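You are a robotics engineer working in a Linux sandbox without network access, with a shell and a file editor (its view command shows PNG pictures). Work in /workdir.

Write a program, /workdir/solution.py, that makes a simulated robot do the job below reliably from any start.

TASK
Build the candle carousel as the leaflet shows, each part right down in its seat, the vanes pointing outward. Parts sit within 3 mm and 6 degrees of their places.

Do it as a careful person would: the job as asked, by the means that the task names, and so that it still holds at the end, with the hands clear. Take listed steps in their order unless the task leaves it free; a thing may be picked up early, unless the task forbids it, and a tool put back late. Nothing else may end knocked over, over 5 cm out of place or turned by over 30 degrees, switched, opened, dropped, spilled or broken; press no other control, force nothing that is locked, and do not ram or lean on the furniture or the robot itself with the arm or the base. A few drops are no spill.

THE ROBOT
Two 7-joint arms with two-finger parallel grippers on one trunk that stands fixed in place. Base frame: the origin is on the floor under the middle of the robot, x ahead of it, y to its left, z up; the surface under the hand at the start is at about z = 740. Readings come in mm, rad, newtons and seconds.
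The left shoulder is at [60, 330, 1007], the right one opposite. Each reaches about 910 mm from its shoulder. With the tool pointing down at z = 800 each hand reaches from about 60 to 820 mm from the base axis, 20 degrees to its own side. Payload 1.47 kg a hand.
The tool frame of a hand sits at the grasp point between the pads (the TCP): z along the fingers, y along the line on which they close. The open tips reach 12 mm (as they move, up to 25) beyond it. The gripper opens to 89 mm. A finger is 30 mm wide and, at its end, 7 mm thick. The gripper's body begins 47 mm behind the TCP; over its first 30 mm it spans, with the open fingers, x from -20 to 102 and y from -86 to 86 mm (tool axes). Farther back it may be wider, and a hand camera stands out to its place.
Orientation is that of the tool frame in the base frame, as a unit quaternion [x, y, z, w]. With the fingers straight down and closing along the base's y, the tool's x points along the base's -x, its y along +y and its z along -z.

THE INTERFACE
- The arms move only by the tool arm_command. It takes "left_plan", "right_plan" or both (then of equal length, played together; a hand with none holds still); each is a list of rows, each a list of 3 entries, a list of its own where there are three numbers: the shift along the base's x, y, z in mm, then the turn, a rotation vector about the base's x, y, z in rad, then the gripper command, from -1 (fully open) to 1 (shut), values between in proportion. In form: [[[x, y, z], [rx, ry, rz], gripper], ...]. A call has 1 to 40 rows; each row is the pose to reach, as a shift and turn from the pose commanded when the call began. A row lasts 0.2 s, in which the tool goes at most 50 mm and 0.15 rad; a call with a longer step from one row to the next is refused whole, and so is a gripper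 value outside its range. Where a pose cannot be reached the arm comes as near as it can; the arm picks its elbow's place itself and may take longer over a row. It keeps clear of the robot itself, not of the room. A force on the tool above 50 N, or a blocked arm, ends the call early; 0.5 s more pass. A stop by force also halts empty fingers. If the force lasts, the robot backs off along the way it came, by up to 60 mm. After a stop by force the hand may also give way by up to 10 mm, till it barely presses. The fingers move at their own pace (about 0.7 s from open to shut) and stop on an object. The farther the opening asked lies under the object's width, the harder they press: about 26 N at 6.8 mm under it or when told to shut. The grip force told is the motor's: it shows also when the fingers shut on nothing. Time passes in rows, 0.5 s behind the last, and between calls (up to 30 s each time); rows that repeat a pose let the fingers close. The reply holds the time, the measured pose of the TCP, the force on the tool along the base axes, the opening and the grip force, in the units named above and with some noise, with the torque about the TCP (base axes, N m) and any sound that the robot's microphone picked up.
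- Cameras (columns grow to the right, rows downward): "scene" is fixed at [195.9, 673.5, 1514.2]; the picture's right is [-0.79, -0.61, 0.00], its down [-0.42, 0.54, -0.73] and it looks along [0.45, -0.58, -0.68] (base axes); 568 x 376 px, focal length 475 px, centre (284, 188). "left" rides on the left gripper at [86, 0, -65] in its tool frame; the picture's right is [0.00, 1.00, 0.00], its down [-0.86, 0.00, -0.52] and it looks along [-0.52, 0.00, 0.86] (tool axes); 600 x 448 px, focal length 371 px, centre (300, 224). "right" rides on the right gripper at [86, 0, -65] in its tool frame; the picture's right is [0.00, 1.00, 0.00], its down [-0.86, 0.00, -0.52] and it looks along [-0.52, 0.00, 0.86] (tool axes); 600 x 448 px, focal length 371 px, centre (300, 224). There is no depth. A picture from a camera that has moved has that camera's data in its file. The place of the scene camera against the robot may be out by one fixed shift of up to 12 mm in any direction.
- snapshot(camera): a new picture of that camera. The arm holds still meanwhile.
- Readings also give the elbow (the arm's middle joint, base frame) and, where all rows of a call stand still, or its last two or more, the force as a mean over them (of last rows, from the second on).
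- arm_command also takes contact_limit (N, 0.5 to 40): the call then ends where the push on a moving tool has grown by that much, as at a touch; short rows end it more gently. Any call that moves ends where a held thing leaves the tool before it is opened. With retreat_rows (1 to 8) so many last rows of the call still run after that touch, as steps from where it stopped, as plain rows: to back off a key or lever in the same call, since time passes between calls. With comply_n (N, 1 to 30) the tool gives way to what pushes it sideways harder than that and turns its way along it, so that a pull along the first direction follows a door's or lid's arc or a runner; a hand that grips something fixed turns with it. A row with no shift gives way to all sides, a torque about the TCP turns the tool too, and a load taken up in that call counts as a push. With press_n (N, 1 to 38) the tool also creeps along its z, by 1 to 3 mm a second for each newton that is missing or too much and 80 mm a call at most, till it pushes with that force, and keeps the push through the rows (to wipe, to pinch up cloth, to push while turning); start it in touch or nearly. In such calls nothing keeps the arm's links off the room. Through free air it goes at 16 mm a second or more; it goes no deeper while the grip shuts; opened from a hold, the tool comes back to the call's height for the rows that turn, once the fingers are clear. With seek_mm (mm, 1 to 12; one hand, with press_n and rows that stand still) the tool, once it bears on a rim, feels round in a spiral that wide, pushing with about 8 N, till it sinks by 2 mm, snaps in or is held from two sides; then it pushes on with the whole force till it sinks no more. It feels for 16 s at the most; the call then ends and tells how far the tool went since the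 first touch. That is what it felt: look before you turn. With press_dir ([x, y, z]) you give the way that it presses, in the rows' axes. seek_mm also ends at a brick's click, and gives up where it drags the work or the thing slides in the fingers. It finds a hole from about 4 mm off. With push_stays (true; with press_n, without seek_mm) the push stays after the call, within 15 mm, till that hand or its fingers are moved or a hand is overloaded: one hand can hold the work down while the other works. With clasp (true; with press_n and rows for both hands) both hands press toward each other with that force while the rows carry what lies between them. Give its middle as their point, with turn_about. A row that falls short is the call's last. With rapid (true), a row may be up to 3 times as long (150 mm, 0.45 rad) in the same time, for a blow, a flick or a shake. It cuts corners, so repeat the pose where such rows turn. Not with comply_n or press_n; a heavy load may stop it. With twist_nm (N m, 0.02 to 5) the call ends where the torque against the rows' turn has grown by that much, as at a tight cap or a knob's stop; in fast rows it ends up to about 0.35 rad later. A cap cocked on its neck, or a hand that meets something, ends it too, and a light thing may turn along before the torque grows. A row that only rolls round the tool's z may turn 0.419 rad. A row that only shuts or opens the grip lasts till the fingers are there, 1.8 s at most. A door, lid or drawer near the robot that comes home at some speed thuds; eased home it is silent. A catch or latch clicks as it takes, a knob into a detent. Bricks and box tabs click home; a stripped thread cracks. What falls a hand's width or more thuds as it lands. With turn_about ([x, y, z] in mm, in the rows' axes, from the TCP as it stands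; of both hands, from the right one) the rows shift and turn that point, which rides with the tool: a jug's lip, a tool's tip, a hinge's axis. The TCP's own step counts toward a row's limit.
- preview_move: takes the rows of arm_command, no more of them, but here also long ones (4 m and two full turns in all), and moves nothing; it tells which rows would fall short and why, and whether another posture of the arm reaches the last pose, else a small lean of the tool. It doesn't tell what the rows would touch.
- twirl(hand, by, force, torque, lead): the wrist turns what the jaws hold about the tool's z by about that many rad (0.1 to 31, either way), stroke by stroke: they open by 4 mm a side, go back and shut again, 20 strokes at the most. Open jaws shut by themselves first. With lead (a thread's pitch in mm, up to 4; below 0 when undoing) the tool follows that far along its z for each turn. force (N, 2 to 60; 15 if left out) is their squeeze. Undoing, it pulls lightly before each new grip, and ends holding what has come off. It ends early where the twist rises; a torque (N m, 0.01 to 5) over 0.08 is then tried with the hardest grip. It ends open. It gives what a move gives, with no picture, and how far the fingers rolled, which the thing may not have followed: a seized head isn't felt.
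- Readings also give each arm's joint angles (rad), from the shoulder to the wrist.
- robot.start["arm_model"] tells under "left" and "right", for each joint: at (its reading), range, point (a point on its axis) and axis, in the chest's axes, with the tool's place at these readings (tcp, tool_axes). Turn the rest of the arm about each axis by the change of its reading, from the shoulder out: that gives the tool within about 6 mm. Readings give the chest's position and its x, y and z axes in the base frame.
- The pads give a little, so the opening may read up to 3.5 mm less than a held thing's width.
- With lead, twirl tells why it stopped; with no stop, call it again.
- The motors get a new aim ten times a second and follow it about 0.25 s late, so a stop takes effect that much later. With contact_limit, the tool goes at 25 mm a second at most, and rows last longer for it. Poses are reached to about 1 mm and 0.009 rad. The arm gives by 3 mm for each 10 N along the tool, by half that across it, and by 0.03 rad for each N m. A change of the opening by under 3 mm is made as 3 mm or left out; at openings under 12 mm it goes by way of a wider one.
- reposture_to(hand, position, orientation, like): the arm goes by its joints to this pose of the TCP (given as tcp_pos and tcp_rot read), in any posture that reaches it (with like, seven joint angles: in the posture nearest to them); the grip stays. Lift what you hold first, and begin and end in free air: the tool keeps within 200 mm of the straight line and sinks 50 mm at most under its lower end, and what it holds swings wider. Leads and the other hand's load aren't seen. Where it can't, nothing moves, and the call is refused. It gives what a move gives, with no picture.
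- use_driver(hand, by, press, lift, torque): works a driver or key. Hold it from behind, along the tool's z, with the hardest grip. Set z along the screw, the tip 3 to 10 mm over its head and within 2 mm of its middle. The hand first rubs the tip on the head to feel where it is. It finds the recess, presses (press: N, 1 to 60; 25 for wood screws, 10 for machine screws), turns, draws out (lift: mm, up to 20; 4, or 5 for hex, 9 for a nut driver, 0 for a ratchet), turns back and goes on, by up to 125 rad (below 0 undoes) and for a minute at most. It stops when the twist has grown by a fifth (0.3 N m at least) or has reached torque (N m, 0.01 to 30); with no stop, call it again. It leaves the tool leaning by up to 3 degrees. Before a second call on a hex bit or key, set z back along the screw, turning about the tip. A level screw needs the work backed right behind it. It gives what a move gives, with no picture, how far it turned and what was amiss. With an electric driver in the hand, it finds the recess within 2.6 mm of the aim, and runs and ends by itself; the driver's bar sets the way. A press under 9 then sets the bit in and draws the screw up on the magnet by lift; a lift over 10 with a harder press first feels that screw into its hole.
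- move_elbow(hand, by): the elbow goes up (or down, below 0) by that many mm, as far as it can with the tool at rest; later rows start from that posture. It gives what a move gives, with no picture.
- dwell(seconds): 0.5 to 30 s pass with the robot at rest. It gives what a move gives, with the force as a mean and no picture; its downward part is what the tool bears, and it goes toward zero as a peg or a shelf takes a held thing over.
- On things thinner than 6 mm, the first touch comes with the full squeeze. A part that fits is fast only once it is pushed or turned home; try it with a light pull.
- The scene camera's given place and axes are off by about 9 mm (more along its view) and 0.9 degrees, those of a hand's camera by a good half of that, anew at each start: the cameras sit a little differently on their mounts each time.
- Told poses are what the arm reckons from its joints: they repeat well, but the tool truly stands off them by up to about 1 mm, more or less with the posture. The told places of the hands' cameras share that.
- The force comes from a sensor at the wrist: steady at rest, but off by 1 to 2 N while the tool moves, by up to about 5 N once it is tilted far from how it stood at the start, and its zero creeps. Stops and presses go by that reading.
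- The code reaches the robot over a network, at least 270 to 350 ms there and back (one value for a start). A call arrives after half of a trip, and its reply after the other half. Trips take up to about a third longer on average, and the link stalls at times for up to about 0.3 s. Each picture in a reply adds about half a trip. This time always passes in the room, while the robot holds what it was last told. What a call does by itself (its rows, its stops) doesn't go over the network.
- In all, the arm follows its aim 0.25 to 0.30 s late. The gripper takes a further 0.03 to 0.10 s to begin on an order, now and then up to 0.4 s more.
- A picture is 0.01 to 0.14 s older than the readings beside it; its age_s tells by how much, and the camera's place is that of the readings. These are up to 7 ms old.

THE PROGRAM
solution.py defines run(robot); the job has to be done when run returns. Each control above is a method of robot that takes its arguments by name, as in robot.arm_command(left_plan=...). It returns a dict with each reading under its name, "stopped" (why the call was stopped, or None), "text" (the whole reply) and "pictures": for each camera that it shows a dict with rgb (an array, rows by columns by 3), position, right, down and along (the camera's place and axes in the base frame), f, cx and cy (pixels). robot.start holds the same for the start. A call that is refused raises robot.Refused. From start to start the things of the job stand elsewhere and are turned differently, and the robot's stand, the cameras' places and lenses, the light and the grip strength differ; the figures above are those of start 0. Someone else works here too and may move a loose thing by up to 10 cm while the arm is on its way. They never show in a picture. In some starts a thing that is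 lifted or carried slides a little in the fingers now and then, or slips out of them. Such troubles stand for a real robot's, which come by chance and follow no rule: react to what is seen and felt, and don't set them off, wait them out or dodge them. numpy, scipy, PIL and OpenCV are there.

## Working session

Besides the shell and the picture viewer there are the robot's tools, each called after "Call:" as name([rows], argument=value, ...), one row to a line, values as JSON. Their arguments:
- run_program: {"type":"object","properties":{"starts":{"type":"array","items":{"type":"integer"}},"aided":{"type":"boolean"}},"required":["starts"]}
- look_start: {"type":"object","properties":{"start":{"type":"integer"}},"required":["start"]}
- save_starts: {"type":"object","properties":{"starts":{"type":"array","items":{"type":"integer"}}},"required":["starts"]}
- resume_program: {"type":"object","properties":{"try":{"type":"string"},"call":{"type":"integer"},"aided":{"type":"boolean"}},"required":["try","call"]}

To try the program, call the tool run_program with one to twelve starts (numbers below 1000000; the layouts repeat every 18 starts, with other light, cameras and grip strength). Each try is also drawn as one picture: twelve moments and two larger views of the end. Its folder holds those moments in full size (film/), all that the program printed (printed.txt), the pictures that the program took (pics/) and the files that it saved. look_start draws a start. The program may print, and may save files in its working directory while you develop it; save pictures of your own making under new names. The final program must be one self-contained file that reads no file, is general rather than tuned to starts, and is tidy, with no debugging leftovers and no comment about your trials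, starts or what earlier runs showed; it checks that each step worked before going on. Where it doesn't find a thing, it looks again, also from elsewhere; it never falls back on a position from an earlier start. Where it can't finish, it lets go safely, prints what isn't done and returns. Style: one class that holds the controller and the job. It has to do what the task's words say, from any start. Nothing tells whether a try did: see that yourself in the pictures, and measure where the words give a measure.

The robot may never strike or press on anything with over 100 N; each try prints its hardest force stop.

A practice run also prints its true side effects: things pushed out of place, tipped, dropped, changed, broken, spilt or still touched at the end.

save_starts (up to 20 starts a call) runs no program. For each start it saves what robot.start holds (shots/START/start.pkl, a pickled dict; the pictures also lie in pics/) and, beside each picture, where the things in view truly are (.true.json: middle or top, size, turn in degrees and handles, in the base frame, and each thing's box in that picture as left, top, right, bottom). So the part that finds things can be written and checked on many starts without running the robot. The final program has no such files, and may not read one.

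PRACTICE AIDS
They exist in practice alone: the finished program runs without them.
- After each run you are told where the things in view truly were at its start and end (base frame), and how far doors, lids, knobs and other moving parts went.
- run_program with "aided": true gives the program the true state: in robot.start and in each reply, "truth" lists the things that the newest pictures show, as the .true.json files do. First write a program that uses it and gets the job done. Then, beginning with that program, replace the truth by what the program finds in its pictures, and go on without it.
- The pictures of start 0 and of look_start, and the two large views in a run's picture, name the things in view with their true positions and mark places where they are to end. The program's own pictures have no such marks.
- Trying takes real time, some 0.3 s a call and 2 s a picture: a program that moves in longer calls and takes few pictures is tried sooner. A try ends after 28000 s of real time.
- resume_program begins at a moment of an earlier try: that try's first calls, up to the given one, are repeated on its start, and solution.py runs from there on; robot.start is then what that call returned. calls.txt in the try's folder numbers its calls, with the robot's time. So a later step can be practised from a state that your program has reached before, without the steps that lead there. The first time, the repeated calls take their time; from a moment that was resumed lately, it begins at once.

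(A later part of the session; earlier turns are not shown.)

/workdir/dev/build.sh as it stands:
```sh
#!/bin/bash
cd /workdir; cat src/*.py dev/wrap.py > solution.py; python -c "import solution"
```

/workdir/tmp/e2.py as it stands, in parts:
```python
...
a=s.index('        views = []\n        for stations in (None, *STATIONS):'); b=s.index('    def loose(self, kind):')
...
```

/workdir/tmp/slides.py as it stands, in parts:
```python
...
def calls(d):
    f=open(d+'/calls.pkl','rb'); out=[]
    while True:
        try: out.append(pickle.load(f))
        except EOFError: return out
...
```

Call:
run_program(starts=[132,133,134,135,136,137,138,139,140,141,142,143])

```text
start 132: the program ran to its end; ended at 1044 s after 499 calls; force stops 0; side effects: none; picture: runs/021_start132/film.png
truly, at the start (base frame, mm): carousel base middle [569.0, 4.0, 760.0], turned -19.0 degrees; carousel turntable middle [594.0, 277.0, 756.0], turned 175.0 degrees; little fir tree middle [588.0, 189.0, 768.0], turned -15.0 degrees; little fir tree middle [566.0, 411.0, 768.0], turned -76.0 degrees; little fir tree middle [507.0, 184.0, 768.0], turned 92.0 degrees; carousel pillar middle [723.0, 235.0, 830.0], turned -90.0 degrees; carousel pillar middle [723.0, 175.0, 830.0], turned -90.0 degrees; cross beam middle [784.0, 72.0, 747.0], turned 99.0 degrees; brass spindle middle [724.0, 293.0, 826.0], turned -90.0 degrees; carousel candle middle [558.0, -425.0, 778.0], turned -90.0 degrees; carousel candle middle [608.0, -425.0, 778.0], turned -90.0 degrees; carousel candle middle [658.0, -425.0, 778.0], turned -90.0 degrees; carousel candle middle [708.0, -425.0, 778.0], turned -90.0 degrees; vane hub middle [481.0, 313.0, 748.0], turned 38.0 degrees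; carousel vane middle [540.0, -195.0, 762.0], turned 0.0 degrees; carousel vane middle [540.0, -265.0, 762.0], turned 0.0 degrees
truly, at the end (base frame, mm): carousel base middle [569.0, 4.0, 760.0], turned -19.0 degrees; carousel turntable middle [569.0, 4.0, 780.0], turned 147.0 degrees; little fir tree middle [552.0, -21.0, 793.0], turned -50.0 degrees; little fir tree middle [555.0, 30.0, 793.0], turned -51.0 degrees; little fir tree middle [599.0, 2.0, 793.0], turned 61.0 degrees; carousel pillar middle [631.0, -18.0, 822.0], turned -111.0 degrees; carousel pillar middle [507.0, 25.0, 822.0], turned -110.0 degrees; cross beam middle [569.0, 3.0, 889.0], turned 161.0 degrees; brass spindle middle [569.0, 3.0, 855.0], turned -110.0 degrees; carousel candle middle [646.0, 40.0, 798.0], turned -81.0 degrees; carousel candle middle [532.0, 80.0, 798.0], turned -21.0 degrees; carousel candle middle [492.0, -33.0, 798.0], turned -125.0 degrees; vane hub middle [569.0, 3.0, 922.0], turned 14.0 degrees; carousel vane middle [505.0, -13.0, 931.0], turned -166.0 degrees; carousel vane middle [587.0, 66.0, 931.0], turned 74.0 degrees; carousel vane middle [632.0, 19.0, 931.0], turned 14.0 degrees
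Setback: the grip on the vane isn't right
The carousel is built.

start 133: the program ran to its end; ended at 977 s after 478 calls; force stops 0; side effects: none; picture: runs/021_start133/film.png
truly, at the start (base frame, mm): carousel base middle [632.0, 35.0, 760.0], turned -158.0 degrees; carousel turntable middle [816.0, 420.0, 756.0], turned -19.0 degrees; little fir tree middle [546.0, 508.0, 768.0], turned -57.0 degrees; little fir tree middle [725.0, 228.0, 768.0], turned -106.0 degrees; little fir tree middle [579.0, 356.0, 768.0], turned -18.0 degrees; carousel pillar middle [673.0, 285.0, 830.0], turned -90.0 degrees; carousel pillar middle [673.0, 225.0, 830.0], turned -90.0 degrees; cross beam middle [549.0, 271.0, 747.0], turned -13.0 degrees; brass spindle middle [674.0, 343.0, 826.0], turned -90.0 degrees; carousel candle middle [508.0, -375.0, 778.0], turned -90.0 degrees; carousel candle middle [558.0, -375.0, 778.0], turned -90.0 degrees; carousel candle middle [608.0, -375.0, 778.0], turned -90.0 degrees; carousel candle middle [658.0, -375.0, 778.0], turned -90.0 degrees; vane hub middle [394.0, 194.0, 748.0], turned 98.0 degrees; carousel vane middle [490.0, -145.0, 762.0], turned 0.0 degrees; carousel vane middle [490.0, -215.0, 762.0], turned 0.0 degrees
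truly, at the end (base frame, mm): carousel base middle [632.0, 35.0, 760.0], turned -158.0 degrees; carousel turntable middle [632.0, 35.0, 780.0], turned -54.0 degrees; little fir tree middle [657.0, 52.0, 793.0], turned -81.0 degrees; little fir tree middle [605.0, 47.0, 793.0], turned -6.0 degrees; little fir tree middle [635.0, 5.0, 793.0], turned -14.0 degrees; carousel pillar middle [694.0, 59.0, 822.0], turned -111.0 degrees; carousel pillar middle [571.0, 10.0, 822.0], turned -110.0 degrees; cross beam middle [632.0, 34.0, 889.0], turned 22.0 degrees; brass spindle middle [633.0, 35.0, 855.0], turned -114.0 degrees; carousel candle middle [710.0, 1.0, 798.0], turned 171.0 degrees; carousel candle middle [666.0, 113.0, 798.0], turned 21.0 degrees; carousel candle middle [599.0, -44.0, 798.0], turned -96.0 degrees; carousel candle middle [554.0, 68.0, 798.0], turned 6.0 degrees; vane hub middle [633.0, 35.0, 922.0], turned 95.0 degrees; carousel vane middle [686.0, 72.0, 931.0], turned 35.0 degrees; carousel vane middle [579.0, -3.0, 931.0], turned -145.0 degrees
The carousel is built.

start 134: the program ran to its end; ended at 966 s after 477 calls; force stops 0; side effects: none; picture: runs/021_start134/film.png
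truly, at the start (base frame, mm): carousel base middle [552.0, 100.0, 760.0], turned 93.0 degrees; carousel turntable middle [479.0, 361.0, 756.0], turned -6.0 degrees; little fir tree middle [533.0, 551.0, 768.0], turned 41.0 degrees; little fir tree middle [739.0, 234.0, 768.0], turned 68.0 degrees; little fir tree middle [742.0, 344.0, 768.0], turned 118.0 degrees; carousel pillar middle [673.0, 335.0, 830.0], turned -90.0 degrees; carousel pillar middle [673.0, 275.0, 830.0], turned -90.0 degrees; cross beam middle [557.0, 363.0, 747.0], turned -88.0 degrees; brass spindle middle [674.0, 393.0, 826.0], turned -90.0 degrees; carousel candle middle [508.0, -325.0, 778.0], turned -90.0 degrees; carousel candle middle [558.0, -325.0, 778.0], turned -90.0 degrees; carousel candle middle [608.0, -325.0, 778.0], turned -90.0 degrees; carousel candle middle [658.0, -325.0, 778.0], turned -90.0 degrees; vane hub middle [461.0, 262.0, 748.0], turned -99.0 degrees; carousel vane middle [490.0, -95.0, 762.0], turned 0.0 degrees; carousel vane middle [490.0, -165.0, 762.0], turned 0.0 degrees
truly, at the end (base frame, mm): carousel base middle [552.0, 100.0, 760.0], turned 93.0 degrees; carousel turntable middle [552.0, 100.0, 780.0], turned -41.0 degrees; little fir tree middle [572.0, 122.0, 793.0], turned -14.0 degrees; little fir tree middle [562.0, 71.0, 793.0], turned 102.0 degrees; little fir tree middle [523.0, 105.0, 793.0], turned 46.0 degrees; carousel pillar middle [556.0, 34.0, 822.0], turned -130.0 degrees; carousel pillar middle [548.0, 166.0, 822.0], turned -112.0 degrees; cross beam middle [552.0, 100.0, 889.0], turned -87.0 degrees; brass spindle middle [552.0, 99.0, 855.0], turned -117.0 degrees; carousel candle middle [616.0, 43.0, 798.0], turned -116.0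 degrees; carousel candle middle [495.0, 36.0, 798.0], turned -58.0 degrees; carousel candle middle [488.0, 156.0, 798.0], turned -57.0 degrees; vane hub middle [552.0, 99.0, 922.0], turned -117.0 degrees; carousel vane middle [617.0, 103.0, 931.0], turned 3.0 degrees; carousel vane middle [487.0, 96.0, 931.0], turned -177.0 degrees; carousel vane middle [582.0, 157.0, 931.0], turned 63.0 degrees
The carousel is built.

start 135: the program ran to its end; ended at 905 s after 460 calls; force stops 0; side effects: none; picture: runs/021_start135/film.png
truly, at the start (base frame, mm): carousel base middle [450.0, -7.0, 760.0], turned 83.0 degrees; carousel turntable middle [655.0, 125.0, 756.0], turned 5.0 degrees; little fir tree middle [480.0, 234.0, 768.0], turned -15.0 degrees; little fir tree middle [479.0, 189.0, 768.0], turned -31.0 degrees; little fir tree middle [374.0, 281.0, 768.0], turned -28.0 degrees; carousel pillar middle [573.0, 235.0, 830.0], turned -90.0 degrees; carousel pillar middle [573.0, 175.0, 830.0], turned -90.0 degrees; cross beam middle [593.0, 454.0, 747.0], turned -28.0 degrees; brass spindle middle [574.0, 293.0, 826.0], turned -90.0 degrees; carousel candle middle [408.0, -425.0, 778.0], turned -90.0 degrees; carousel candle middle [458.0, -425.0, 778.0], turned -90.0 degrees; carousel candle middle [508.0, -425.0, 778.0], turned -90.0 degrees; carousel candle middle [558.0, -425.0, 778.0], turned -90.0 degrees; vane hub middle [335.0, 360.0, 748.0], turned -173.0 degrees; carousel vane middle [390.0, -195.0, 762.0], turned 0.0 degrees; carousel vane middle [390.0, -265.0, 762.0], turned 0.0 degrees
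truly, at the end (base frame, mm): carousel base middle [450.0, -7.0, 760.0], turned 83.0 degrees; carousel turntable middle [450.0, -8.0, 780.0], turned -21.0 degrees; little fir tree middle [421.0, -12.0, 793.0], turned -81.0 degrees; little fir tree middle [461.0, 20.0, 793.0], turned -63.0 degrees; little fir tree middle [469.0, -31.0, 793.0], turned -17.0 degrees; carousel pillar middle [442.0, -73.0, 822.0], turned -128.0 degrees; carousel pillar middle [459.0, 58.0, 822.0], turned -111.0 degrees; cross beam middle [450.0, -7.0, 889.0], turned -98.0 degrees; brass spindle middle [450.0, -8.0, 855.0], turned -129.0 degrees; carousel candle middle [518.0, 45.0, 798.0], turned -68.0 degrees; carousel candle middle [398.0, 60.0, 798.0], turned 69.0 degrees; carousel candle middle [383.0, -59.0, 798.0], turned -37.0 degrees; vane hub middle [450.0, -8.0, 922.0], turned 141.0 degrees; carousel vane middle [501.0, -49.0, 931.0], turned -39.0 degrees; carousel vane middle [399.0, 33.0, 931.0], turned 141.0 degrees; carousel vane middle [511.0, 15.0, 931.0], turned 21.0 degrees
The carousel is built.

start 136: the program ran to its end; ended at 1140 s after 510 calls; force stops 0; side effects: none; picture: runs/021_start136/film.png
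truly, at the start (base frame, mm): carousel base middle [655.0, -35.0, 760.0], turned -87.0 degrees; carousel turntable middle [450.0, -38.0, 756.0], turned 90.0 degrees; little fir tree middle [433.0, 117.0, 768.0], turned -39.0 degrees; little fir tree middle [522.0, 232.0, 768.0], turned 22.0 degrees; little fir tree middle [853.0, 271.0, 768.0], turned -157.0 degrees; carousel pillar middle [723.0, 185.0, 830.0], turned -90.0 degrees; carousel pillar middle [723.0, 125.0, 830.0], turned -90.0 degrees; cross beam middle [626.0, 195.0, 747.0], turned -87.0 degrees; brass spindle middle [724.0, 243.0, 826.0], turned -90.0 degrees; carousel candle middle [558.0, -475.0, 778.0], turned -90.0 degrees; carousel candle middle [608.0, -475.0, 778.0], turned -90.0 degrees; carousel candle middle [658.0, -475.0, 778.0], turned -90.0 degrees; carousel candle middle [708.0, -475.0, 778.0], turned -90.0 degrees; vane hub middle [754.0, 429.0, 748.0], turned 175.0 degrees; carousel vane middle [559.0, -226.0, 747.0], turned 66.0 degrees; carousel vane middle [435.0, -335.0, 747.0], turned 79.0 degrees
truly, at the end (base frame, mm): carousel base middle [627.0, -57.0, 760.0], turned -92.0 degrees; carousel turntable middle [627.0, -57.0, 780.0], turned 59.0 degrees; little fir tree middle [653.0, -42.0, 793.0], turned 33.0 degrees; little fir tree middle [626.0, -87.0, 793.0], turned -40.0 degrees; little fir tree middle [601.0, -42.0, 793.0], turned -159.0 degrees; carousel pillar middle [625.0, -123.0, 822.0], turned -124.0 degrees; carousel pillar middle [629.0, 9.0, 822.0], turned -109.0 degrees; cross beam middle [627.0, -57.0, 889.0], turned -92.0 degrees; brass spindle middle [626.0, -57.0, 855.0], turned -107.0 degrees; carousel candle middle [685.0, -119.0, 798.0],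 turned -121.0 degrees; carousel candle middle [689.0, 1.0, 798.0], turned -1.0 degrees; carousel candle middle [568.0, 5.0, 798.0], turned -46.0 degrees; carousel candle middle [565.0, -116.0, 798.0], turned -62.0 degrees; vane hub middle [626.0, -57.0, 922.0], turned 135.0 degrees; carousel vane middle [672.0, -103.0, 931.0], turned -45.0 degrees; carousel vane middle [609.0, -120.0, 931.0], turned -105.0 degrees
The carousel is built.

start 137: the program ran to its end; ended at 931 s after 476 calls; force stops 0; side effects: none; picture: runs/021_start137/film.png
truly, at the start (base frame, mm): carousel base middle [507.0, 27.0, 760.0], turned 176.0 degrees; carousel turntable middle [452.0, 249.0, 756.0], turned -87.0 degrees; little fir tree middle [340.0, 234.0, 768.0], turned 144.0 degrees; little fir tree middle [455.0, 521.0, 768.0], turned 0.0 degrees; little fir tree middle [674.0, 132.0, 768.0], turned -172.0 degrees; carousel pillar middle [623.0, 285.0, 830.0], turned -90.0 degrees; carousel pillar middle [623.0, 225.0, 830.0], turned -90.0 degrees; cross beam middle [533.0, 268.0, 747.0], turned -93.0 degrees; brass spindle middle [624.0, 343.0, 826.0], turned -90.0 degrees; carousel candle middle [458.0, -375.0, 778.0], turned -90.0 degrees; carousel candle middle [508.0, -375.0, 778.0], turned -90.0 degrees; carousel candle middle [558.0, -375.0, 778.0], turned -90.0 degrees; carousel candle middle [608.0, -375.0, 778.0], turned -90.0 degrees; vane hub middle [388.0, 392.0, 748.0], turned -72.0 degrees; carousel vane middle [440.0, -145.0, 762.0], turned 0.0 degrees; carousel vane middle [440.0, -215.0, 762.0], turned 0.0 degrees
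truly, at the end (base frame, mm): carousel base middle [507.0, 27.0, 760.0], turned 176.0 degrees; carousel turntable middle [508.0, 27.0, 780.0], turned -113.0 degrees; little fir tree middle [535.0, 16.0, 793.0], turned -180.0 degrees; little fir tree middle [504.0, 57.0, 793.0], turned -68.0 degrees; little fir tree middle [484.0, 9.0, 793.0], turned 133.0 degrees; carousel pillar middle [573.0, 23.0, 822.0], turned -107.0 degrees; carousel pillar middle [441.0, 32.0, 822.0], turned -120.0 degrees; cross beam middle [507.0, 27.0, 889.0], turned -4.0 degrees; brass spindle middle [508.0, 27.0, 855.0], turned -124.0 degrees; carousel candle middle [572.0, 83.0, 798.0], turned -65.0 degrees; carousel candle middle [563.0, -37.0, 798.0], turned -140.0 degrees; carousel candle middle [452.0, 92.0, 798.0], turned -5.0 degrees; carousel candle middle [443.0, -28.0, 798.0], turned -155.0 degrees; vane hub middle [508.0, 27.0, 922.0], turned -122.0 degrees; carousel vane middle [573.0, 25.0, 931.0], turned -2.0 degrees; carousel vane middle [443.0, 30.0, 931.0], turned 178.0 degrees
The carousel is built.

start 138: the program ran to its end; ended at 922 s after 469 calls; force stops 0; side effects: none; picture: runs/021_start138/film.png
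truly, at the start (base frame, mm): carousel base middle [508.0, 80.0, 760.0], turned -80.0 degrees; carousel turntable middle [417.0, 278.0, 756.0], turned 17.0 degrees; little fir tree middle [770.0, 347.0, 768.0], turned -10.0 degrees; little fir tree middle [721.0, 577.0, 768.0], turned 122.0 degrees; little fir tree middle [352.0, 370.0, 768.0], turned 45.0 degrees; carousel pillar middle [623.0, 335.0, 830.0], turned -90.0 degrees; carousel pillar middle [623.0, 275.0, 830.0], turned -90.0 degrees; cross beam middle [547.0, 334.0, 747.0], turned -90.0 degrees; brass spindle middle [624.0, 393.0, 826.0], turned -90.0 degrees; carousel candle middle [458.0, -325.0, 778.0], turned -90.0 degrees; carousel candle middle [508.0, -325.0, 778.0], turned -90.0 degrees; carousel candle middle [558.0, -325.0, 778.0], turned -90.0 degrees; carousel candle middle [608.0, -325.0, 778.0], turned -90.0 degrees; vane hub middle [381.0, 438.0, 748.0], turned 158.0 degrees; carousel vane middle [440.0, -95.0, 762.0], turned 0.0 degrees; carousel vane middle [440.0, -165.0, 762.0], turned 0.0 degrees
truly, at the end (base frame, mm): carousel base middle [508.0, 80.0, 760.0], turned -80.0 degrees; carousel turntable middle [508.0, 79.0, 780.0], turned -5.0 degrees; little fir tree middle [481.0, 66.0, 793.0], turned -117.0 degrees; little fir tree middle [511.0, 109.0, 793.0], turned 12.0 degrees; little fir tree middle [533.0, 62.0, 793.0], turned 56.0 degrees; carousel pillar middle [497.0, 144.0, 822.0], turned -111.0 degrees; carousel pillar middle [520.0, 14.0, 822.0], turned -112.0 degrees; cross beam middle [508.0, 80.0, 889.0], turned -80.0 degrees; brass spindle middle [509.0, 79.0, 855.0], turned -127.0 degrees; carousel candle middle [578.0, 31.0, 798.0], turned -81.0 degrees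; carousel candle middle [557.0, 149.0, 798.0], turned -34.0 degrees; carousel candle middle [460.0, 10.0, 798.0], turned 72.0 degrees; carousel candle middle [439.0, 128.0, 798.0], turned -51.0 degrees; vane hub middle [509.0, 80.0, 922.0], turned 114.0 degrees; carousel vane middle [574.0, 74.0, 930.0], turned -6.0 degrees; carousel vane middle [547.0, 133.0, 930.0], turned 54.0 degrees
The carousel is built.

start 139: the program ran to its end; ended at 1050 s after 486 calls; force stops 0; side effects: none; picture: runs/021_start139/film.png
truly, at the start (base frame, mm): carousel base middle [660.0, -35.0, 760.0], turned -84.0 degrees; carousel turntable middle [503.0, 203.0, 756.0], turned -50.0 degrees; little fir tree middle [724.0, 136.0, 768.0], turned -63.0 degrees; little fir tree middle [615.0, 127.0, 768.0], turned -9.0 degrees; carousel pillar middle [673.0, 235.0, 830.0], turned -90.0 degrees; carousel pillar middle [673.0, 175.0, 830.0], turned -90.0 degrees; cross beam middle [804.0, 328.0, 747.0], turned 115.0 degrees; brass spindle middle [674.0, 293.0, 826.0], turned -90.0 degrees; carousel candle middle [508.0, -425.0, 778.0], turned -90.0 degrees; carousel candle middle [558.0, -425.0, 778.0], turned -90.0 degrees; carousel candle middle [608.0, -425.0, 778.0], turned -90.0 degrees; carousel candle middle [658.0, -425.0, 778.0], turned -90.0 degrees; carousel vane middle [444.0, -145.0, 747.0], turned 27.0 degrees; carousel vane middle [490.0, -265.0, 762.0], turned 0.0 degrees; carousel vane middle [398.0, -396.0, 747.0], turned 111.0 degrees; carousel vane middle [640.0, -195.0, 762.0], turned 0.0 degrees
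truly, at the end (base frame, mm): carousel base middle [627.0, -25.0, 760.0], turned -75.0 degrees; carousel turntable middle [627.0, -25.0, 780.0], turned 77.0 degrees; little fir tree middle [598.0, -18.0, 793.0], turned -153.0 degrees; little fir tree middle [636.0, -54.0, 793.0], turned -67.0 degrees; little fir tree middle [648.0, -3.0, 793.0], turned -136.0 degrees; carousel pillar middle [644.0, -89.0, 822.0], turned -106.0 degrees; carousel pillar middle [610.0, 39.0, 822.0], turned -88.0 degrees; cross beam middle [627.0, -25.0, 889.0], turned 105.0 degrees; brass spindle middle [627.0, -25.0, 855.0], turned -104.0 degrees; carousel candle middle [701.0, -67.0, 798.0], turned -135.0 degrees; carousel candle middle [669.0, 49.0, 798.0], turned 47.0 degrees; carousel candle middle [585.0, -98.0, 798.0], turned -61.0 degrees; carousel candle middle [553.0, 18.0, 798.0], turned -46.0 degrees; vane hub middle [627.0, -25.0, 922.0], turned -29.0 degrees; carousel vane middle [628.0, -90.0, 931.0], turned -89.0 degrees; carousel vane middle [685.0, -57.0, 931.0], turned -29.0 degrees
The carousel is built.

start 140: the program ran to its end; ended at 967 s after 489 calls; force stops 0; side effects: none; picture: runs/021_start140/film.png
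truly, at the start (base frame, mm): carousel base middle [460.0, 72.0, 760.0], turned -16.0 degrees; carousel turntable middle [387.0, 273.0, 756.0], turned -171.0 degrees; little fir tree middle [362.0, 396.0, 768.0], turned 160.0 degrees; little fir tree middle [696.0, 227.0, 768.0], turned -148.0 degrees; little fir tree middle [519.0, 560.0, 768.0], turned -87.0 degrees; carousel pillar middle [623.0, 335.0, 830.0], turned -90.0 degrees; carousel pillar middle [623.0, 275.0, 830.0], turned -90.0 degrees; cross beam middle [537.0, 334.0, 747.0], turned -86.0 degrees; brass spindle middle [624.0, 393.0, 826.0], turned -90.0 degrees; carousel candle middle [458.0, -325.0, 778.0], turned -90.0 degrees; carousel candle middle [508.0, -325.0, 778.0], turned -90.0 degrees; carousel candle middle [558.0, -325.0, 778.0], turned -90.0 degrees; carousel candle middle [608.0, -325.0, 778.0], turned -90.0 degrees; vane hub middle [732.0, 414.0, 748.0], turned 74.0 degrees; carousel vane middle [440.0, -95.0, 762.0], turned 0.0 degrees; carousel vane middle [440.0, -165.0, 762.0], turned 0.0 degrees
truly, at the end (base frame, mm): carousel base middle [460.0, 72.0, 760.0], turned -16.0 degrees; carousel turntable middle [460.0, 72.0, 780.0], turned 159.0 degrees; little fir tree middle [490.0, 76.0, 793.0], turned 110.0 degrees; little fir tree middle [442.0, 95.0, 793.0], turned -142.0 degrees; little fir tree middle [450.0, 43.0, 793.0], turned -125.0 degrees; carousel pillar middle [524.0, 54.0, 822.0], turned -118.0 degrees; carousel pillar middle [397.0, 91.0, 822.0], turned -120.0 degrees; cross beam middle [460.0, 72.0, 889.0], turned -16.0 degrees; brass spindle middle [461.0, 72.0, 855.0], turned -136.0 degrees; carousel candle middle [535.0, 113.0, 798.0], turned -47.0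 degrees; carousel candle middle [501.0, -3.0, 798.0], turned -168.0 degrees; carousel candle middle [419.0, 147.0, 798.0], turned -19.0 degrees; carousel candle middle [385.0, 31.0, 798.0], turned 180.0 degrees; vane hub middle [461.0, 71.0, 922.0], turned 28.0 degrees; carousel vane middle [406.0, 106.0, 931.0], turned 148.0 degrees; carousel vane middle [516.0, 37.0, 930.0], turned -32.0 degrees
Setback: the hub has been moved
The carousel is built.

start 141: the program ran to its end; ended at 988 s after 485 calls; force stops 1, the hardest at 50 N; side effects: none; picture: runs/021_start141/film.png
truly, at the start (base frame, mm): carousel base middle [627.0, -8.0, 760.0], turned 30.0 degrees; carousel turntable middle [468.0, 286.0, 756.0], turned 158.0 degrees; little fir tree middle [446.0, 174.0, 768.0], turned 20.0 degrees; little fir tree middle [790.0, 197.0, 768.0], turned 162.0 degrees; little fir tree middle [704.0, 409.0, 768.0], turned 45.0 degrees; carousel pillar middle [673.0, 235.0, 830.0], turned -90.0 degrees; carousel pillar middle [673.0, 175.0, 830.0], turned -90.0 degrees; cross beam middle [594.0, 246.0, 747.0], turned -85.0 degrees; brass spindle middle [674.0, 293.0, 826.0], turned -90.0 degrees; carousel candle middle [508.0, -425.0, 778.0], turned -90.0 degrees; carousel candle middle [558.0, -425.0, 778.0], turned -90.0 degrees; carousel candle middle [608.0, -425.0, 778.0], turned -90.0 degrees; carousel candle middle [658.0, -425.0, 778.0], turned -90.0 degrees; vane hub middle [420.0, 66.0, 748.0], turned -129.0 degrees; carousel vane middle [392.0, -201.0, 747.0], turned -86.0 degrees; carousel vane middle [490.0, -265.0, 762.0], turned 0.0 degrees
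truly, at the end (base frame, mm): carousel base middle [627.0, -8.0, 760.0], turned 30.0 degrees; carousel turntable middle [627.0, -8.0, 780.0], turned 135.0 degrees; little fir tree middle [656.0, -16.0, 793.0], turned 66.0 degrees; little fir tree middle [606.0, -29.0, 793.0], turned 57.0 degrees; little fir tree middle [620.0, 21.0, 793.0], turned -14.0 degrees; carousel pillar middle [570.0, -41.0, 822.0], turned -120.0 degrees; carousel pillar middle [684.0, 25.0, 822.0], turned -106.0 degrees; cross beam middle [627.0, -8.0, 889.0], turned -150.0 degrees; brass spindle middle [628.0, -8.0, 855.0], turned -107.0 degrees; carousel candle middle [709.0, -31.0, 798.0], turned -165.0 degrees; carousel candle middle [650.0, 74.0, 798.0], turned 72.0 degrees; carousel candle middle [605.0, -90.0, 798.0], turned -121.0 degrees; carousel candle middle [545.0, 15.0, 798.0], turned 29.0 degrees; vane hub middle [628.0, -8.0, 922.0], turned -75.0 degrees; carousel vane middle [674.0, 38.0, 931.0], turned 45.0 degrees; carousel vane middle [645.0, -72.0, 930.0], turned -75.0 degrees
The carousel is built.

start 142: the program ran to its end; ended at 1205 s after 526 calls; force stops 0; side effects: none; picture: runs/021_start142/film.png
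truly, at the start (base frame, mm): carousel base middle [658.0, 17.0, 760.0], turned -94.0 degrees; carousel turntable middle [541.0, 267.0, 756.0], turned 173.0 degrees; little fir tree middle [574.0, 167.0, 768.0], turned 109.0 degrees; little fir tree middle [672.0, 168.0, 768.0], turned -93.0 degrees; little fir tree middle [812.0, 286.0, 768.0], turned 130.0 degrees; carousel pillar middle [723.0, 285.0, 830.0], turned -90.0 degrees; carousel pillar middle [723.0, 225.0, 830.0], turned -90.0 degrees; cross beam middle [640.0, 295.0, 747.0], turned -91.0 degrees; brass spindle middle [724.0, 343.0, 826.0], turned -90.0 degrees; carousel candle middle [558.0, -375.0, 778.0], turned -90.0 degrees; carousel candle middle [608.0, -375.0, 778.0], turned -90.0 degrees; carousel candle middle [658.0, -375.0, 778.0], turned -90.0 degrees; carousel candle middle [708.0, -375.0, 778.0], turned -90.0 degrees; vane hub middle [491.0, 374.0, 748.0], turned 146.0 degrees; carousel vane middle [455.0, -51.0, 747.0], turned 108.0 degrees; carousel vane middle [542.0, -193.0, 747.0], turned 61.0 degrees
truly, at the end (base frame, mm): carousel base middle [624.0, 2.0, 760.0], turned -100.0 degrees; carousel turntable middle [624.0, 2.0, 780.0], turned 149.0 degrees; little fir tree middle [654.0, 2.0, 793.0], turned 109.0 degrees; little fir tree middle [609.0, -24.0, 793.0], turned -64.0 degrees; little fir tree middle [610.0, 28.0, 793.0], turned 131.0 degrees; carousel pillar middle [613.0, -63.0, 822.0], turned -128.0 degrees; carousel pillar middle [635.0, 67.0, 822.0], turned -114.0 degrees; cross beam middle [624.0, 2.0, 889.0], turned -100.0 degrees; brass spindle middle [624.0, 3.0, 855.0], turned -131.0 degrees; carousel candle middle [693.0, 51.0, 798.0], turned 4.0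 degrees; carousel candle middle [673.0, -68.0, 798.0], turned -130.0 degrees; carousel candle middle [575.0, 71.0, 798.0], turned 49.0 degrees; carousel candle middle [555.0, -47.0, 798.0], turned -55.0 degrees; vane hub middle [625.0, 3.0, 922.0], turned 172.0 degrees; carousel vane middle [560.0, 12.0, 931.0], turned 172.0 degrees; carousel vane middle [689.0, -7.0, 931.0], turned -8.0 degrees
Setback: the vane slipped out of the fingers
The carousel is built.

start 143: the program ran to its end; ended at 1075 s after 521 calls; force stops 0; side effects: none; picture: runs/021_start143/film.png
truly, at the start (base frame, mm): carousel base middle [533.0, -20.0, 760.0], turned -90.0 degrees; carousel turntable middle [459.0, 189.0, 756.0], turned -75.0 degrees; little fir tree middle [570.0, 152.0, 768.0], turned -126.0 degrees; little fir tree middle [478.0, 335.0, 768.0], turned -10.0 degrees; carousel pillar middle [623.0, 235.0, 830.0], turned -90.0 degrees; carousel pillar middle [623.0, 175.0, 830.0], turned -90.0 degrees; cross beam middle [553.0, 462.0, 747.0], turned -7.0 degrees; brass spindle middle [624.0, 293.0, 826.0], turned -90.0 degrees; carousel candle middle [458.0, -425.0, 778.0], turned -90.0 degrees; carousel candle middle [508.0, -425.0, 778.0], turned -90.0 degrees; carousel candle middle [558.0, -425.0, 778.0], turned -90.0 degrees; carousel candle middle [608.0, -425.0, 778.0], turned -90.0 degrees; vane hub middle [670.0, 151.0, 748.0], turned 52.0 degrees; carousel vane middle [351.0, -69.0, 747.0], turned 115.0 degrees; carousel vane middle [464.0, -274.0, 747.0], turned 1.0 degrees; carousel vane middle [342.0, -357.0, 747.0], turned 124.0 degrees
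truly, at the end (base frame, mm): carousel base middle [533.0, -20.0, 760.0], turned -90.0 degrees; carousel turntable middle [533.0, -20.0, 780.0], turned -89.0 degrees; little fir tree middle [518.0, 5.0, 793.0], turned 147.0 degrees; little fir tree middle [518.0, -46.0, 793.0], turned 144.0 degrees; little fir tree middle [563.0, -20.0, 793.0], turned 6.0 degrees; carousel pillar middle [533.0, 46.0, 822.0], turned -105.0 degrees; carousel pillar middle [533.0, -86.0, 822.0], turned -120.0 degrees; cross beam middle [533.0, -20.0, 889.0], turned -90.0 degrees; brass spindle middle [533.0, -20.0, 855.0], turned -118.0 degrees; carousel candle middle [593.0, -80.0, 798.0], turned -61.0 degrees; carousel candle middle [473.0, -80.0, 798.0], turned 75.0 degrees; carousel candle middle [473.0, 40.0, 798.0], turned -45.0 degrees; vane hub middle [533.0, -21.0, 922.0], turned 46.0 degrees; carousel vane middle [596.0, -36.0, 931.0], turned -14.0 degrees; carousel vane middle [469.0, -5.0, 931.0], turned 166.0 degrees; carousel vane middle [551.0, -83.0, 931.0], turned -74.0 degrees
Setback: the tree slipped out of the fingers
Setback: the tree slipped out of the fingers
The carousel is built.
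```

```bash
cd /workdir; ls runs/021_start141 runs/021_start141/film; ls runs/021_start141/pics | tail -4; python -c "
from PIL import Image; print(Image.open('runs/021_start141/film.png').size)"; grep -n -i "force\b\|stop" runs/021_start141/calls.txt | grep -v "as was asked" | head; head -c 600 runs/021_start141/calls.txt; ls tmp/*.py | tr '\n' ' '
```

```text
runs/021_start141:
calls.txt
film
film.png
pics
printed.txt
solution.py

runs/021_start141/film:
00_0s.png
01_39s.png
02_72s.png
03_137s.png
04_176s.png
05_247s.png
06_310s.png
07_424s.png
08_526s.png
09_723s.png
10_860s.png
11_988s.png
532_left.json
532_left.png
535_left.json
535_left.png
(1280, 1000)
1 3.6 s arm_command
2 5.8 s reposture_to
3 8.7 s arm_command
4 8.9 s snapshot
5 12.2 s arm_command
6 12.5 s snapshot
7 17.6 s arm_command
8 17.9 s snapshot
9 19.9 s arm_command
10 21.6 s reposture_to
11 21.9 s snapshot
12 25.1 s arm_command
13 27.6 s reposture_to
14 27.9 s snapshot
15 29.7 s arm_command
16 30.1 s snapshot
17 33.9 s arm_command
18 35.8 s reposture_to
19 39.3 s arm_command
20 39.6 s snapshot
21 42.1 s arm_command
22 42.4 s snapshot
23 47.5 s arm_command
24 47.8 s snapshot
25 50.0 s arm_command
26 50.3 s snapshot
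27 52.8 s arm_command
28 54.4 s reposture_to
29 54.7 s snapshot
30 tmp/c1.py tmp/c2.py tmp/c3.py tmp/c4.py tmp/c5.py tmp/cl.py tmp/dg.py tmp/e1.py tmp/e2.py tmp/e9.py tmp/ed.py tmp/ev.py tmp/exbase.py tmp/f1.py tmp/f2.py tmp/f3.py tmp/f4.py tmp/f5.py tmp/f6.py tmp/f7.py tmp/f8.py tmp/fitlib.py tmp/g1.py tmp/h1.py tmp/h2.py tmp/h3.py tmp/k1.py tmp/kin0.py tmp/lay.py tmp/lib.py tmp/mont.py tmp/ov.py tmp/ov2.py tmp/p1.py tmp/p10.py tmp/p11.py tmp/p2.py tmp/p3.py tmp/p4.py tmp/p5.py tmp/p6.py tmp/p7.py tmp/p8.py tmp/p9.py tmp/q1.py tmp/q2.py tmp/q3.py tmp/s1.py tmp/s10.py tmp/s2.py tmp/s3.py tmp/s4.py tmp/s5.py tmp/s6.py tmp/s7.py tmp/s9.py tmp/show.py tmp/sl.py tmp/slides.py tmp/sv.py tmp/sv2.py tmp/sv3.py tmp/t1.py tmp/t2.py tmp/t3.py tmp/v1.py tmp/v2.py tmp/v3.py tmp/v4.py tmp/v5.py tmp/v6.py 
```

View /workdir/runs/021_start141/film.png

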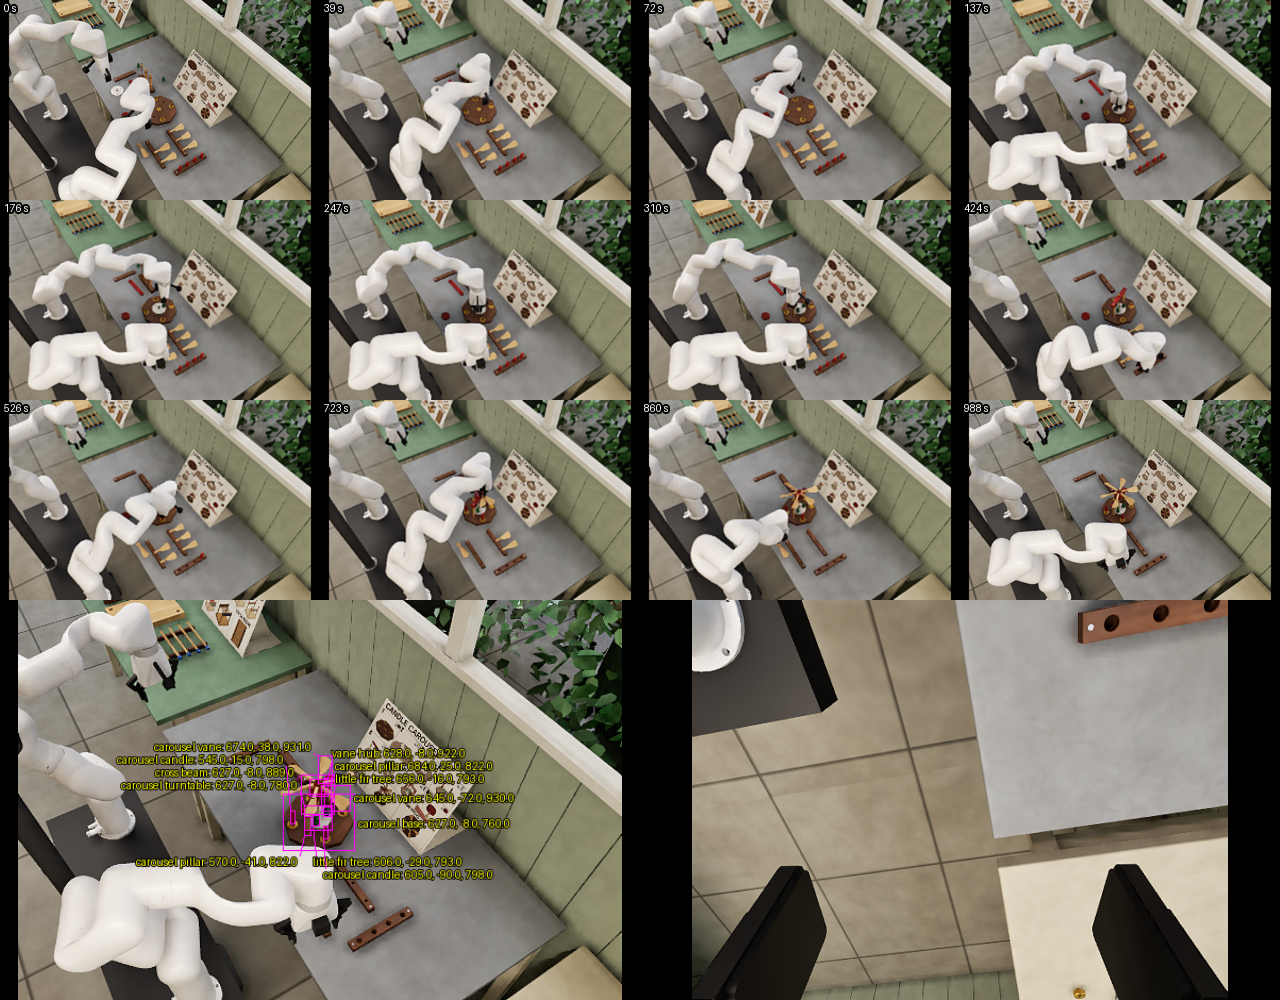

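```bash
cd /workdir; cat > tmp/ends.py <<'EOF'
"""python tmp/ends.py 021 : last inspection picture of each try"""
import sys,glob,numpy as np
from PIL import Image,ImageDraw
ims=[]
for d in sorted(glob.glob('/workdir/runs/%s_*'%sys.argv[1])):
    P=sorted(glob.glob(d+'/pics/*.png'))
    im=Image.open(P[int(sys.argv[2]) if len(sys.argv)>2 else -1]).convert('RGB').crop((120,60,480,400))
    ImageDraw.Draw(im).text((3,3),d[-3:],fill=(255,255,0)); ims.append(np.array(im))
while len(ims)%4: ims.append(ims[0]*0)
Image.fromarray(np.vstack([np.hstack(ims[i:i+4]) for i in range(0,len(ims),4)])).save('/workdir/tmp/a.png')
EOF
python tmp/ends.py 021; cat runs/021_start141/printed.txt; awk '{t=$2; d=t-p; p=t; if (d>9) print $0, d}' runs/021_start141/calls.txt | head -30 | tr '\n' ';'
```

```text
The carousel is built.
46 114.4 s arm_command 22.3;431 859.7 s arm_command 32.8;
```

View /workdir/tmp/a.png

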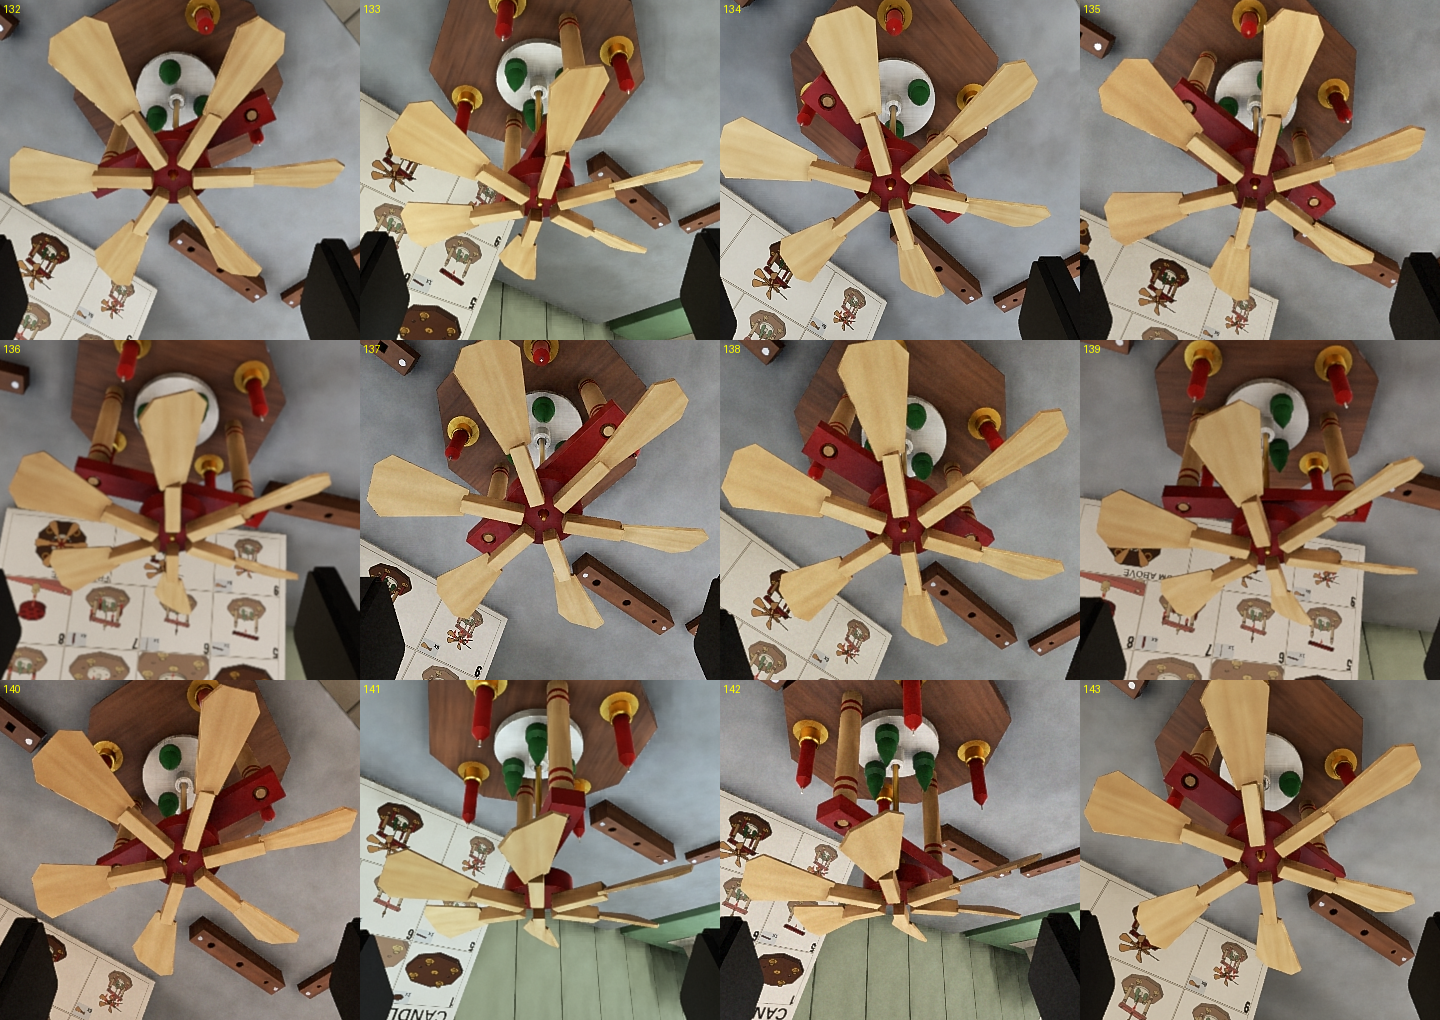

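```bash
cd /workdir; cp solution.py tmp/final_021.py; sed -i 's/^DROP = .*/DROP = {}/' dev/wrap.py; sh dev/build.sh; cat tmp/dg.py; cat tmp/ev.py
```

```text
import sys,glob,re
for d in sorted(sum((glob.glob('/workdir/runs/'+a+'*') for a in sys.argv[1:]),[])):
    try: L=open(d+'/log.txt').read().split('\n')
    except OSError: continue
    out=[]; mins={}; tries=0
    for l in L:
        w=l.split()
        if len(w)<4: 
            continue
        tag=w[3]; at=w[1]
        def low(k,v):
            if v<mins.get(k,(9,))[0]: mins[k]=(v,at,w[4] if k!='assembly' else '')
        if tag=='try':
            tries=tries+1 if w[5]!='(0' or w[6]!='0)' else 1
        if tag in('DOWN','AGAIN') and tries>1: out.append(f'{at}:{w[4]}x{tries}'); tries=0
        if tag in('AGAIN','TROUBLE','BASE','RELAY','DRAG','astray','DROP','TEST','SLIDE') or 'Traceback' in l: out.append(at+':'+' '.join(w[3:])[:75 if tag!='astray' else 50])
        if tag=='missing' and w[4]!='{}': out.append(' '.join(w[3:]))
        if tag=='SEARCH' and w[4]!='{}': out.append(at+':'+' '.join(w[3:6]))
        if tag=='PLAN' and (float(w[6])>9.5 or abs(int(w[8]))>36): out.append(f'{at}:PLAN {w[4]} {w[6]} p{w[8]}')
        if tag=='refit' and int(w[6])>15: low('refit',float(w[5]))
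        if tag=='assembly': low('assembly',float(w[4]))
        if tag=='load': low('load',float(w[5]))
        if tag=='SEATED' and int(w[6])>40: low('seated',float(w[5]))
    print(d[14:],'|',*[f'{k} {v[0]} {v[1]} {v[2]};' for k,v in mins.items()]); print('    '+' | '.join(out)[:int(1500)])
"""python ev.py RUN from_p to_p : events with truth"""
import sys,glob
d=glob.glob('/workdir/runs/'+sys.argv[1])[0]; last=None
for l in open(d+'/log.txt'):
    w=l.split()
    if len(w)>3 and w[1][0]=='p' and w[1][1:].isdigit() and int(sys.argv[2])<=int(w[1][1:])<=int(sys.argv[3]) and w[3] not in('assembly','reposture'):
        t=' '.join(w[3:])
        if w[3]=='TRUTH': t=' '.join(w[3:8]+w[-2:])
        if t!=last: print(w[1],w[2],t[:150])
        last=t
```

Call:
run_program(starts=[141,132], aided=true)

```text
start 141: the program ran to its end; ended at 1149 s after 546 calls; force stops 0; side effects: none; picture: runs/022_start141/film.png
truly, at the start (base frame, mm): carousel base middle [627.0, -8.0, 760.0], turned 30.0 degrees; carousel turntable middle [468.0, 286.0, 756.0], turned 158.0 degrees; little fir tree middle [446.0, 174.0, 768.0], turned 20.0 degrees; little fir tree middle [790.0, 197.0, 768.0], turned 162.0 degrees; little fir tree middle [704.0, 409.0, 768.0], turned 45.0 degrees; carousel pillar middle [673.0, 235.0, 830.0], turned -90.0 degrees; carousel pillar middle [673.0, 175.0, 830.0], turned -90.0 degrees; cross beam middle [594.0, 246.0, 747.0], turned -85.0 degrees; brass spindle middle [674.0, 293.0, 826.0], turned -90.0 degrees; carousel candle middle [508.0, -425.0, 778.0], turned -90.0 degrees; carousel candle middle [558.0, -425.0, 778.0], turned -90.0 degrees; carousel candle middle [608.0, -425.0, 778.0], turned -90.0 degrees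; carousel candle middle [658.0, -425.0, 778.0], turned -90.0 degrees; vane hub middle [420.0, 66.0, 748.0], turned -129.0 degrees; carousel vane middle [392.0, -201.0, 747.0], turned -86.0 degrees; carousel vane middle [490.0, -265.0, 762.0], turned 0.0 degrees
truly, at the end (base frame, mm): carousel base middle [627.0, -8.0, 760.0], turned 30.0 degrees; carousel turntable middle [627.0, -8.0, 780.0], turned 134.0 degrees; little fir tree middle [656.0, -16.0, 793.0], turned 66.0 degrees; little fir tree middle [605.0, -29.0, 793.0], turned 43.0 degrees; little fir tree middle [619.0, 21.0, 793.0], turned 0.0 degrees; carousel pillar middle [684.0, 25.0, 822.0], turned -105.0 degrees; carousel pillar middle [570.0, -41.0, 822.0], turned -116.0 degrees; cross beam middle [627.0, -8.0, 889.0], turned -150.0 degrees; brass spindle middle [626.0, -8.0, 855.0], turned -107.0 degrees; carousel candle middle [709.0, -31.0, 798.0], turned -166.0 degrees; carousel candle middle [649.0, 74.0, 798.0], turned 72.0 degrees; carousel candle middle [604.0, -90.0, 798.0], turned -120.0 degrees; carousel candle middle [545.0, 14.0, 798.0], turned 27.0 degrees; vane hub middle [627.0, -9.0, 922.0], turned -74.0 degrees; carousel vane middle [581.0, -55.0, 931.0], turned -134.0 degrees; carousel vane middle [644.0, -72.0, 930.0], turned -74.0 degrees
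Setback: the vane slipped out of the fingers
The carousel is built.

start 132: the program ran to its end; ended at 982 s after 487 calls; force stops 0; side effects: none; picture: runs/022_start132/film.png
truly, at the start (base frame, mm): carousel base middle [569.0, 4.0, 760.0], turned -19.0 degrees; carousel turntable middle [594.0, 277.0, 756.0], turned 175.0 degrees; little fir tree middle [588.0, 189.0, 768.0], turned -15.0 degrees; little fir tree middle [566.0, 411.0, 768.0], turned -76.0 degrees; little fir tree middle [507.0, 184.0, 768.0], turned 92.0 degrees; carousel pillar middle [723.0, 235.0, 830.0], turned -90.0 degrees; carousel pillar middle [723.0, 175.0, 830.0], turned -90.0 degrees; cross beam middle [784.0, 72.0, 747.0], turned 99.0 degrees; brass spindle middle [724.0, 293.0, 826.0], turned -90.0 degrees; carousel candle middle [558.0, -425.0, 778.0], turned -90.0 degrees; carousel candle middle [608.0, -425.0, 778.0], turned -90.0 degrees; carousel candle middle [658.0, -425.0, 778.0], turned -90.0 degrees; carousel candle middle [708.0, -425.0, 778.0], turned -90.0 degrees; vane hub middle [481.0, 313.0, 748.0], turned 38.0 degrees; carousel vane middle [540.0, -195.0, 762.0], turned 0.0 degrees; carousel vane middle [540.0, -265.0, 762.0], turned 0.0 degrees
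truly, at the end (base frame, mm): carousel base middle [569.0, 3.0, 760.0], turned -19.0 degrees; carousel turntable middle [569.0, 4.0, 780.0], turned 147.0 degrees; little fir tree middle [552.0, -21.0, 793.0], turned -49.0 degrees; little fir tree middle [556.0, 31.0, 793.0], turned -49.0 degrees; little fir tree middle [599.0, 2.0, 793.0], turned 72.0 degrees; carousel pillar middle [631.0, -18.0, 822.0], turned -121.0 degrees; carousel pillar middle [507.0, 26.0, 822.0], turned -111.0 degrees; cross beam middle [569.0, 4.0, 889.0], turned 161.0 degrees; brass spindle middle [569.0, 4.0, 855.0], turned -140.0 degrees; carousel candle middle [646.0, 40.0, 798.0], turned -79.0 degrees; carousel candle middle [606.0, -73.0, 798.0], turned -156.0 degrees; carousel candle middle [532.0, 80.0, 798.0], turned -21.0 degrees; carousel candle middle [492.0, -33.0, 798.0], turned -126.0 degrees; vane hub middle [570.0, 4.0, 922.0], turned 10.0 degrees; carousel vane middle [634.0, 16.0, 930.0], turned 10.0 degrees; carousel vane middle [592.0, 65.0, 931.0], turned 70.0 degrees
The carousel is built.
```

```bash
cd /workdir; python tmp/dg.py 022; ls runs | tail -5; cmp solution.py tmp/final_021.py | head -1
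```

```text
022_start132 | refit 0.62 p51 pillar; load 0.71 p55 pillar; assembly 0.67 p160 ; seated 0.65 p84 spindle;
    p105:candlex3 | p164:RELAY vane right 7.90 [487.86 256.15 752.47]
022_start141 | refit 0.58 p166 vane; load 0.7 p180 vane; assembly 0.65 p181 ; seated 0.75 p84 spindle;
    p159:astray right [ -5.55 -67.09 -18.49 -8.24 3.09 -48. | p159:TROUBLE the vane slipped out of the fingers | p162:RELAY vane right 6.20 [476.13 94.28 751.62] | p173:RELAY vane right 7.50 [456.16 51.88 752.06] | p181:vanex11
021_start141
021_start142
021_start143
022_start132
022_start141
solution.py tmp/final_021.py differ: byte 27634, line 514
```

```bash
cd /workdir; cat > solution.py <<'EOF'
def run(robot):
    print(robot.start["text"][:900])
EOF
python - <<'EOF'
L=[l.split() for l in open('/workdir/runs/021_start141/calls.txt')]
p=0;out=[]
for w in L:
    t=float(w[1]); out.append('%s%s%.1f'%(w[0]+':' if int(w[0])%10==0 else '',{'a':'a','s':'S','r':'R'}[w[3][0]],t-p)); p=t
print(' '.join(out[405:]))
EOF
```

```text
S0.4 a2.5 S0.4 a6.7 410:a2.2 S0.3 a3.4 S0.3 a2.3 S0.3 a1.5 a2.0 a5.3 a4.8 420:S0.3 a3.8 S0.3 a2.3 a2.8 a2.5 S0.3 a1.8 S0.4 a2.5 430:S0.4 a32.8 S0.3 a3.4 S0.3 a2.3 S0.3 a1.3 a2.1 a3.2 440:a2.5 a3.0 a1.3 a2.4 a6.5 R1.6 a4.9 a3.4 S0.4 a3.4 450:S0.3 a2.3 S0.3 a1.5 a2.0 a5.7 a4.8 a1.7 R2.1 S0.3 460:a2.9 S0.3 a2.3 a2.9 a2.5 S0.3 a1.7 S0.4 a2.4 S0.4 470:a4.8 R1.7 a5.0 a1.4 S0.4 a5.2 a3.2 S0.3 a4.5 a4.9 480:a1.4 S0.3 a5.0 a3.1 S0.3 a6.8
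```

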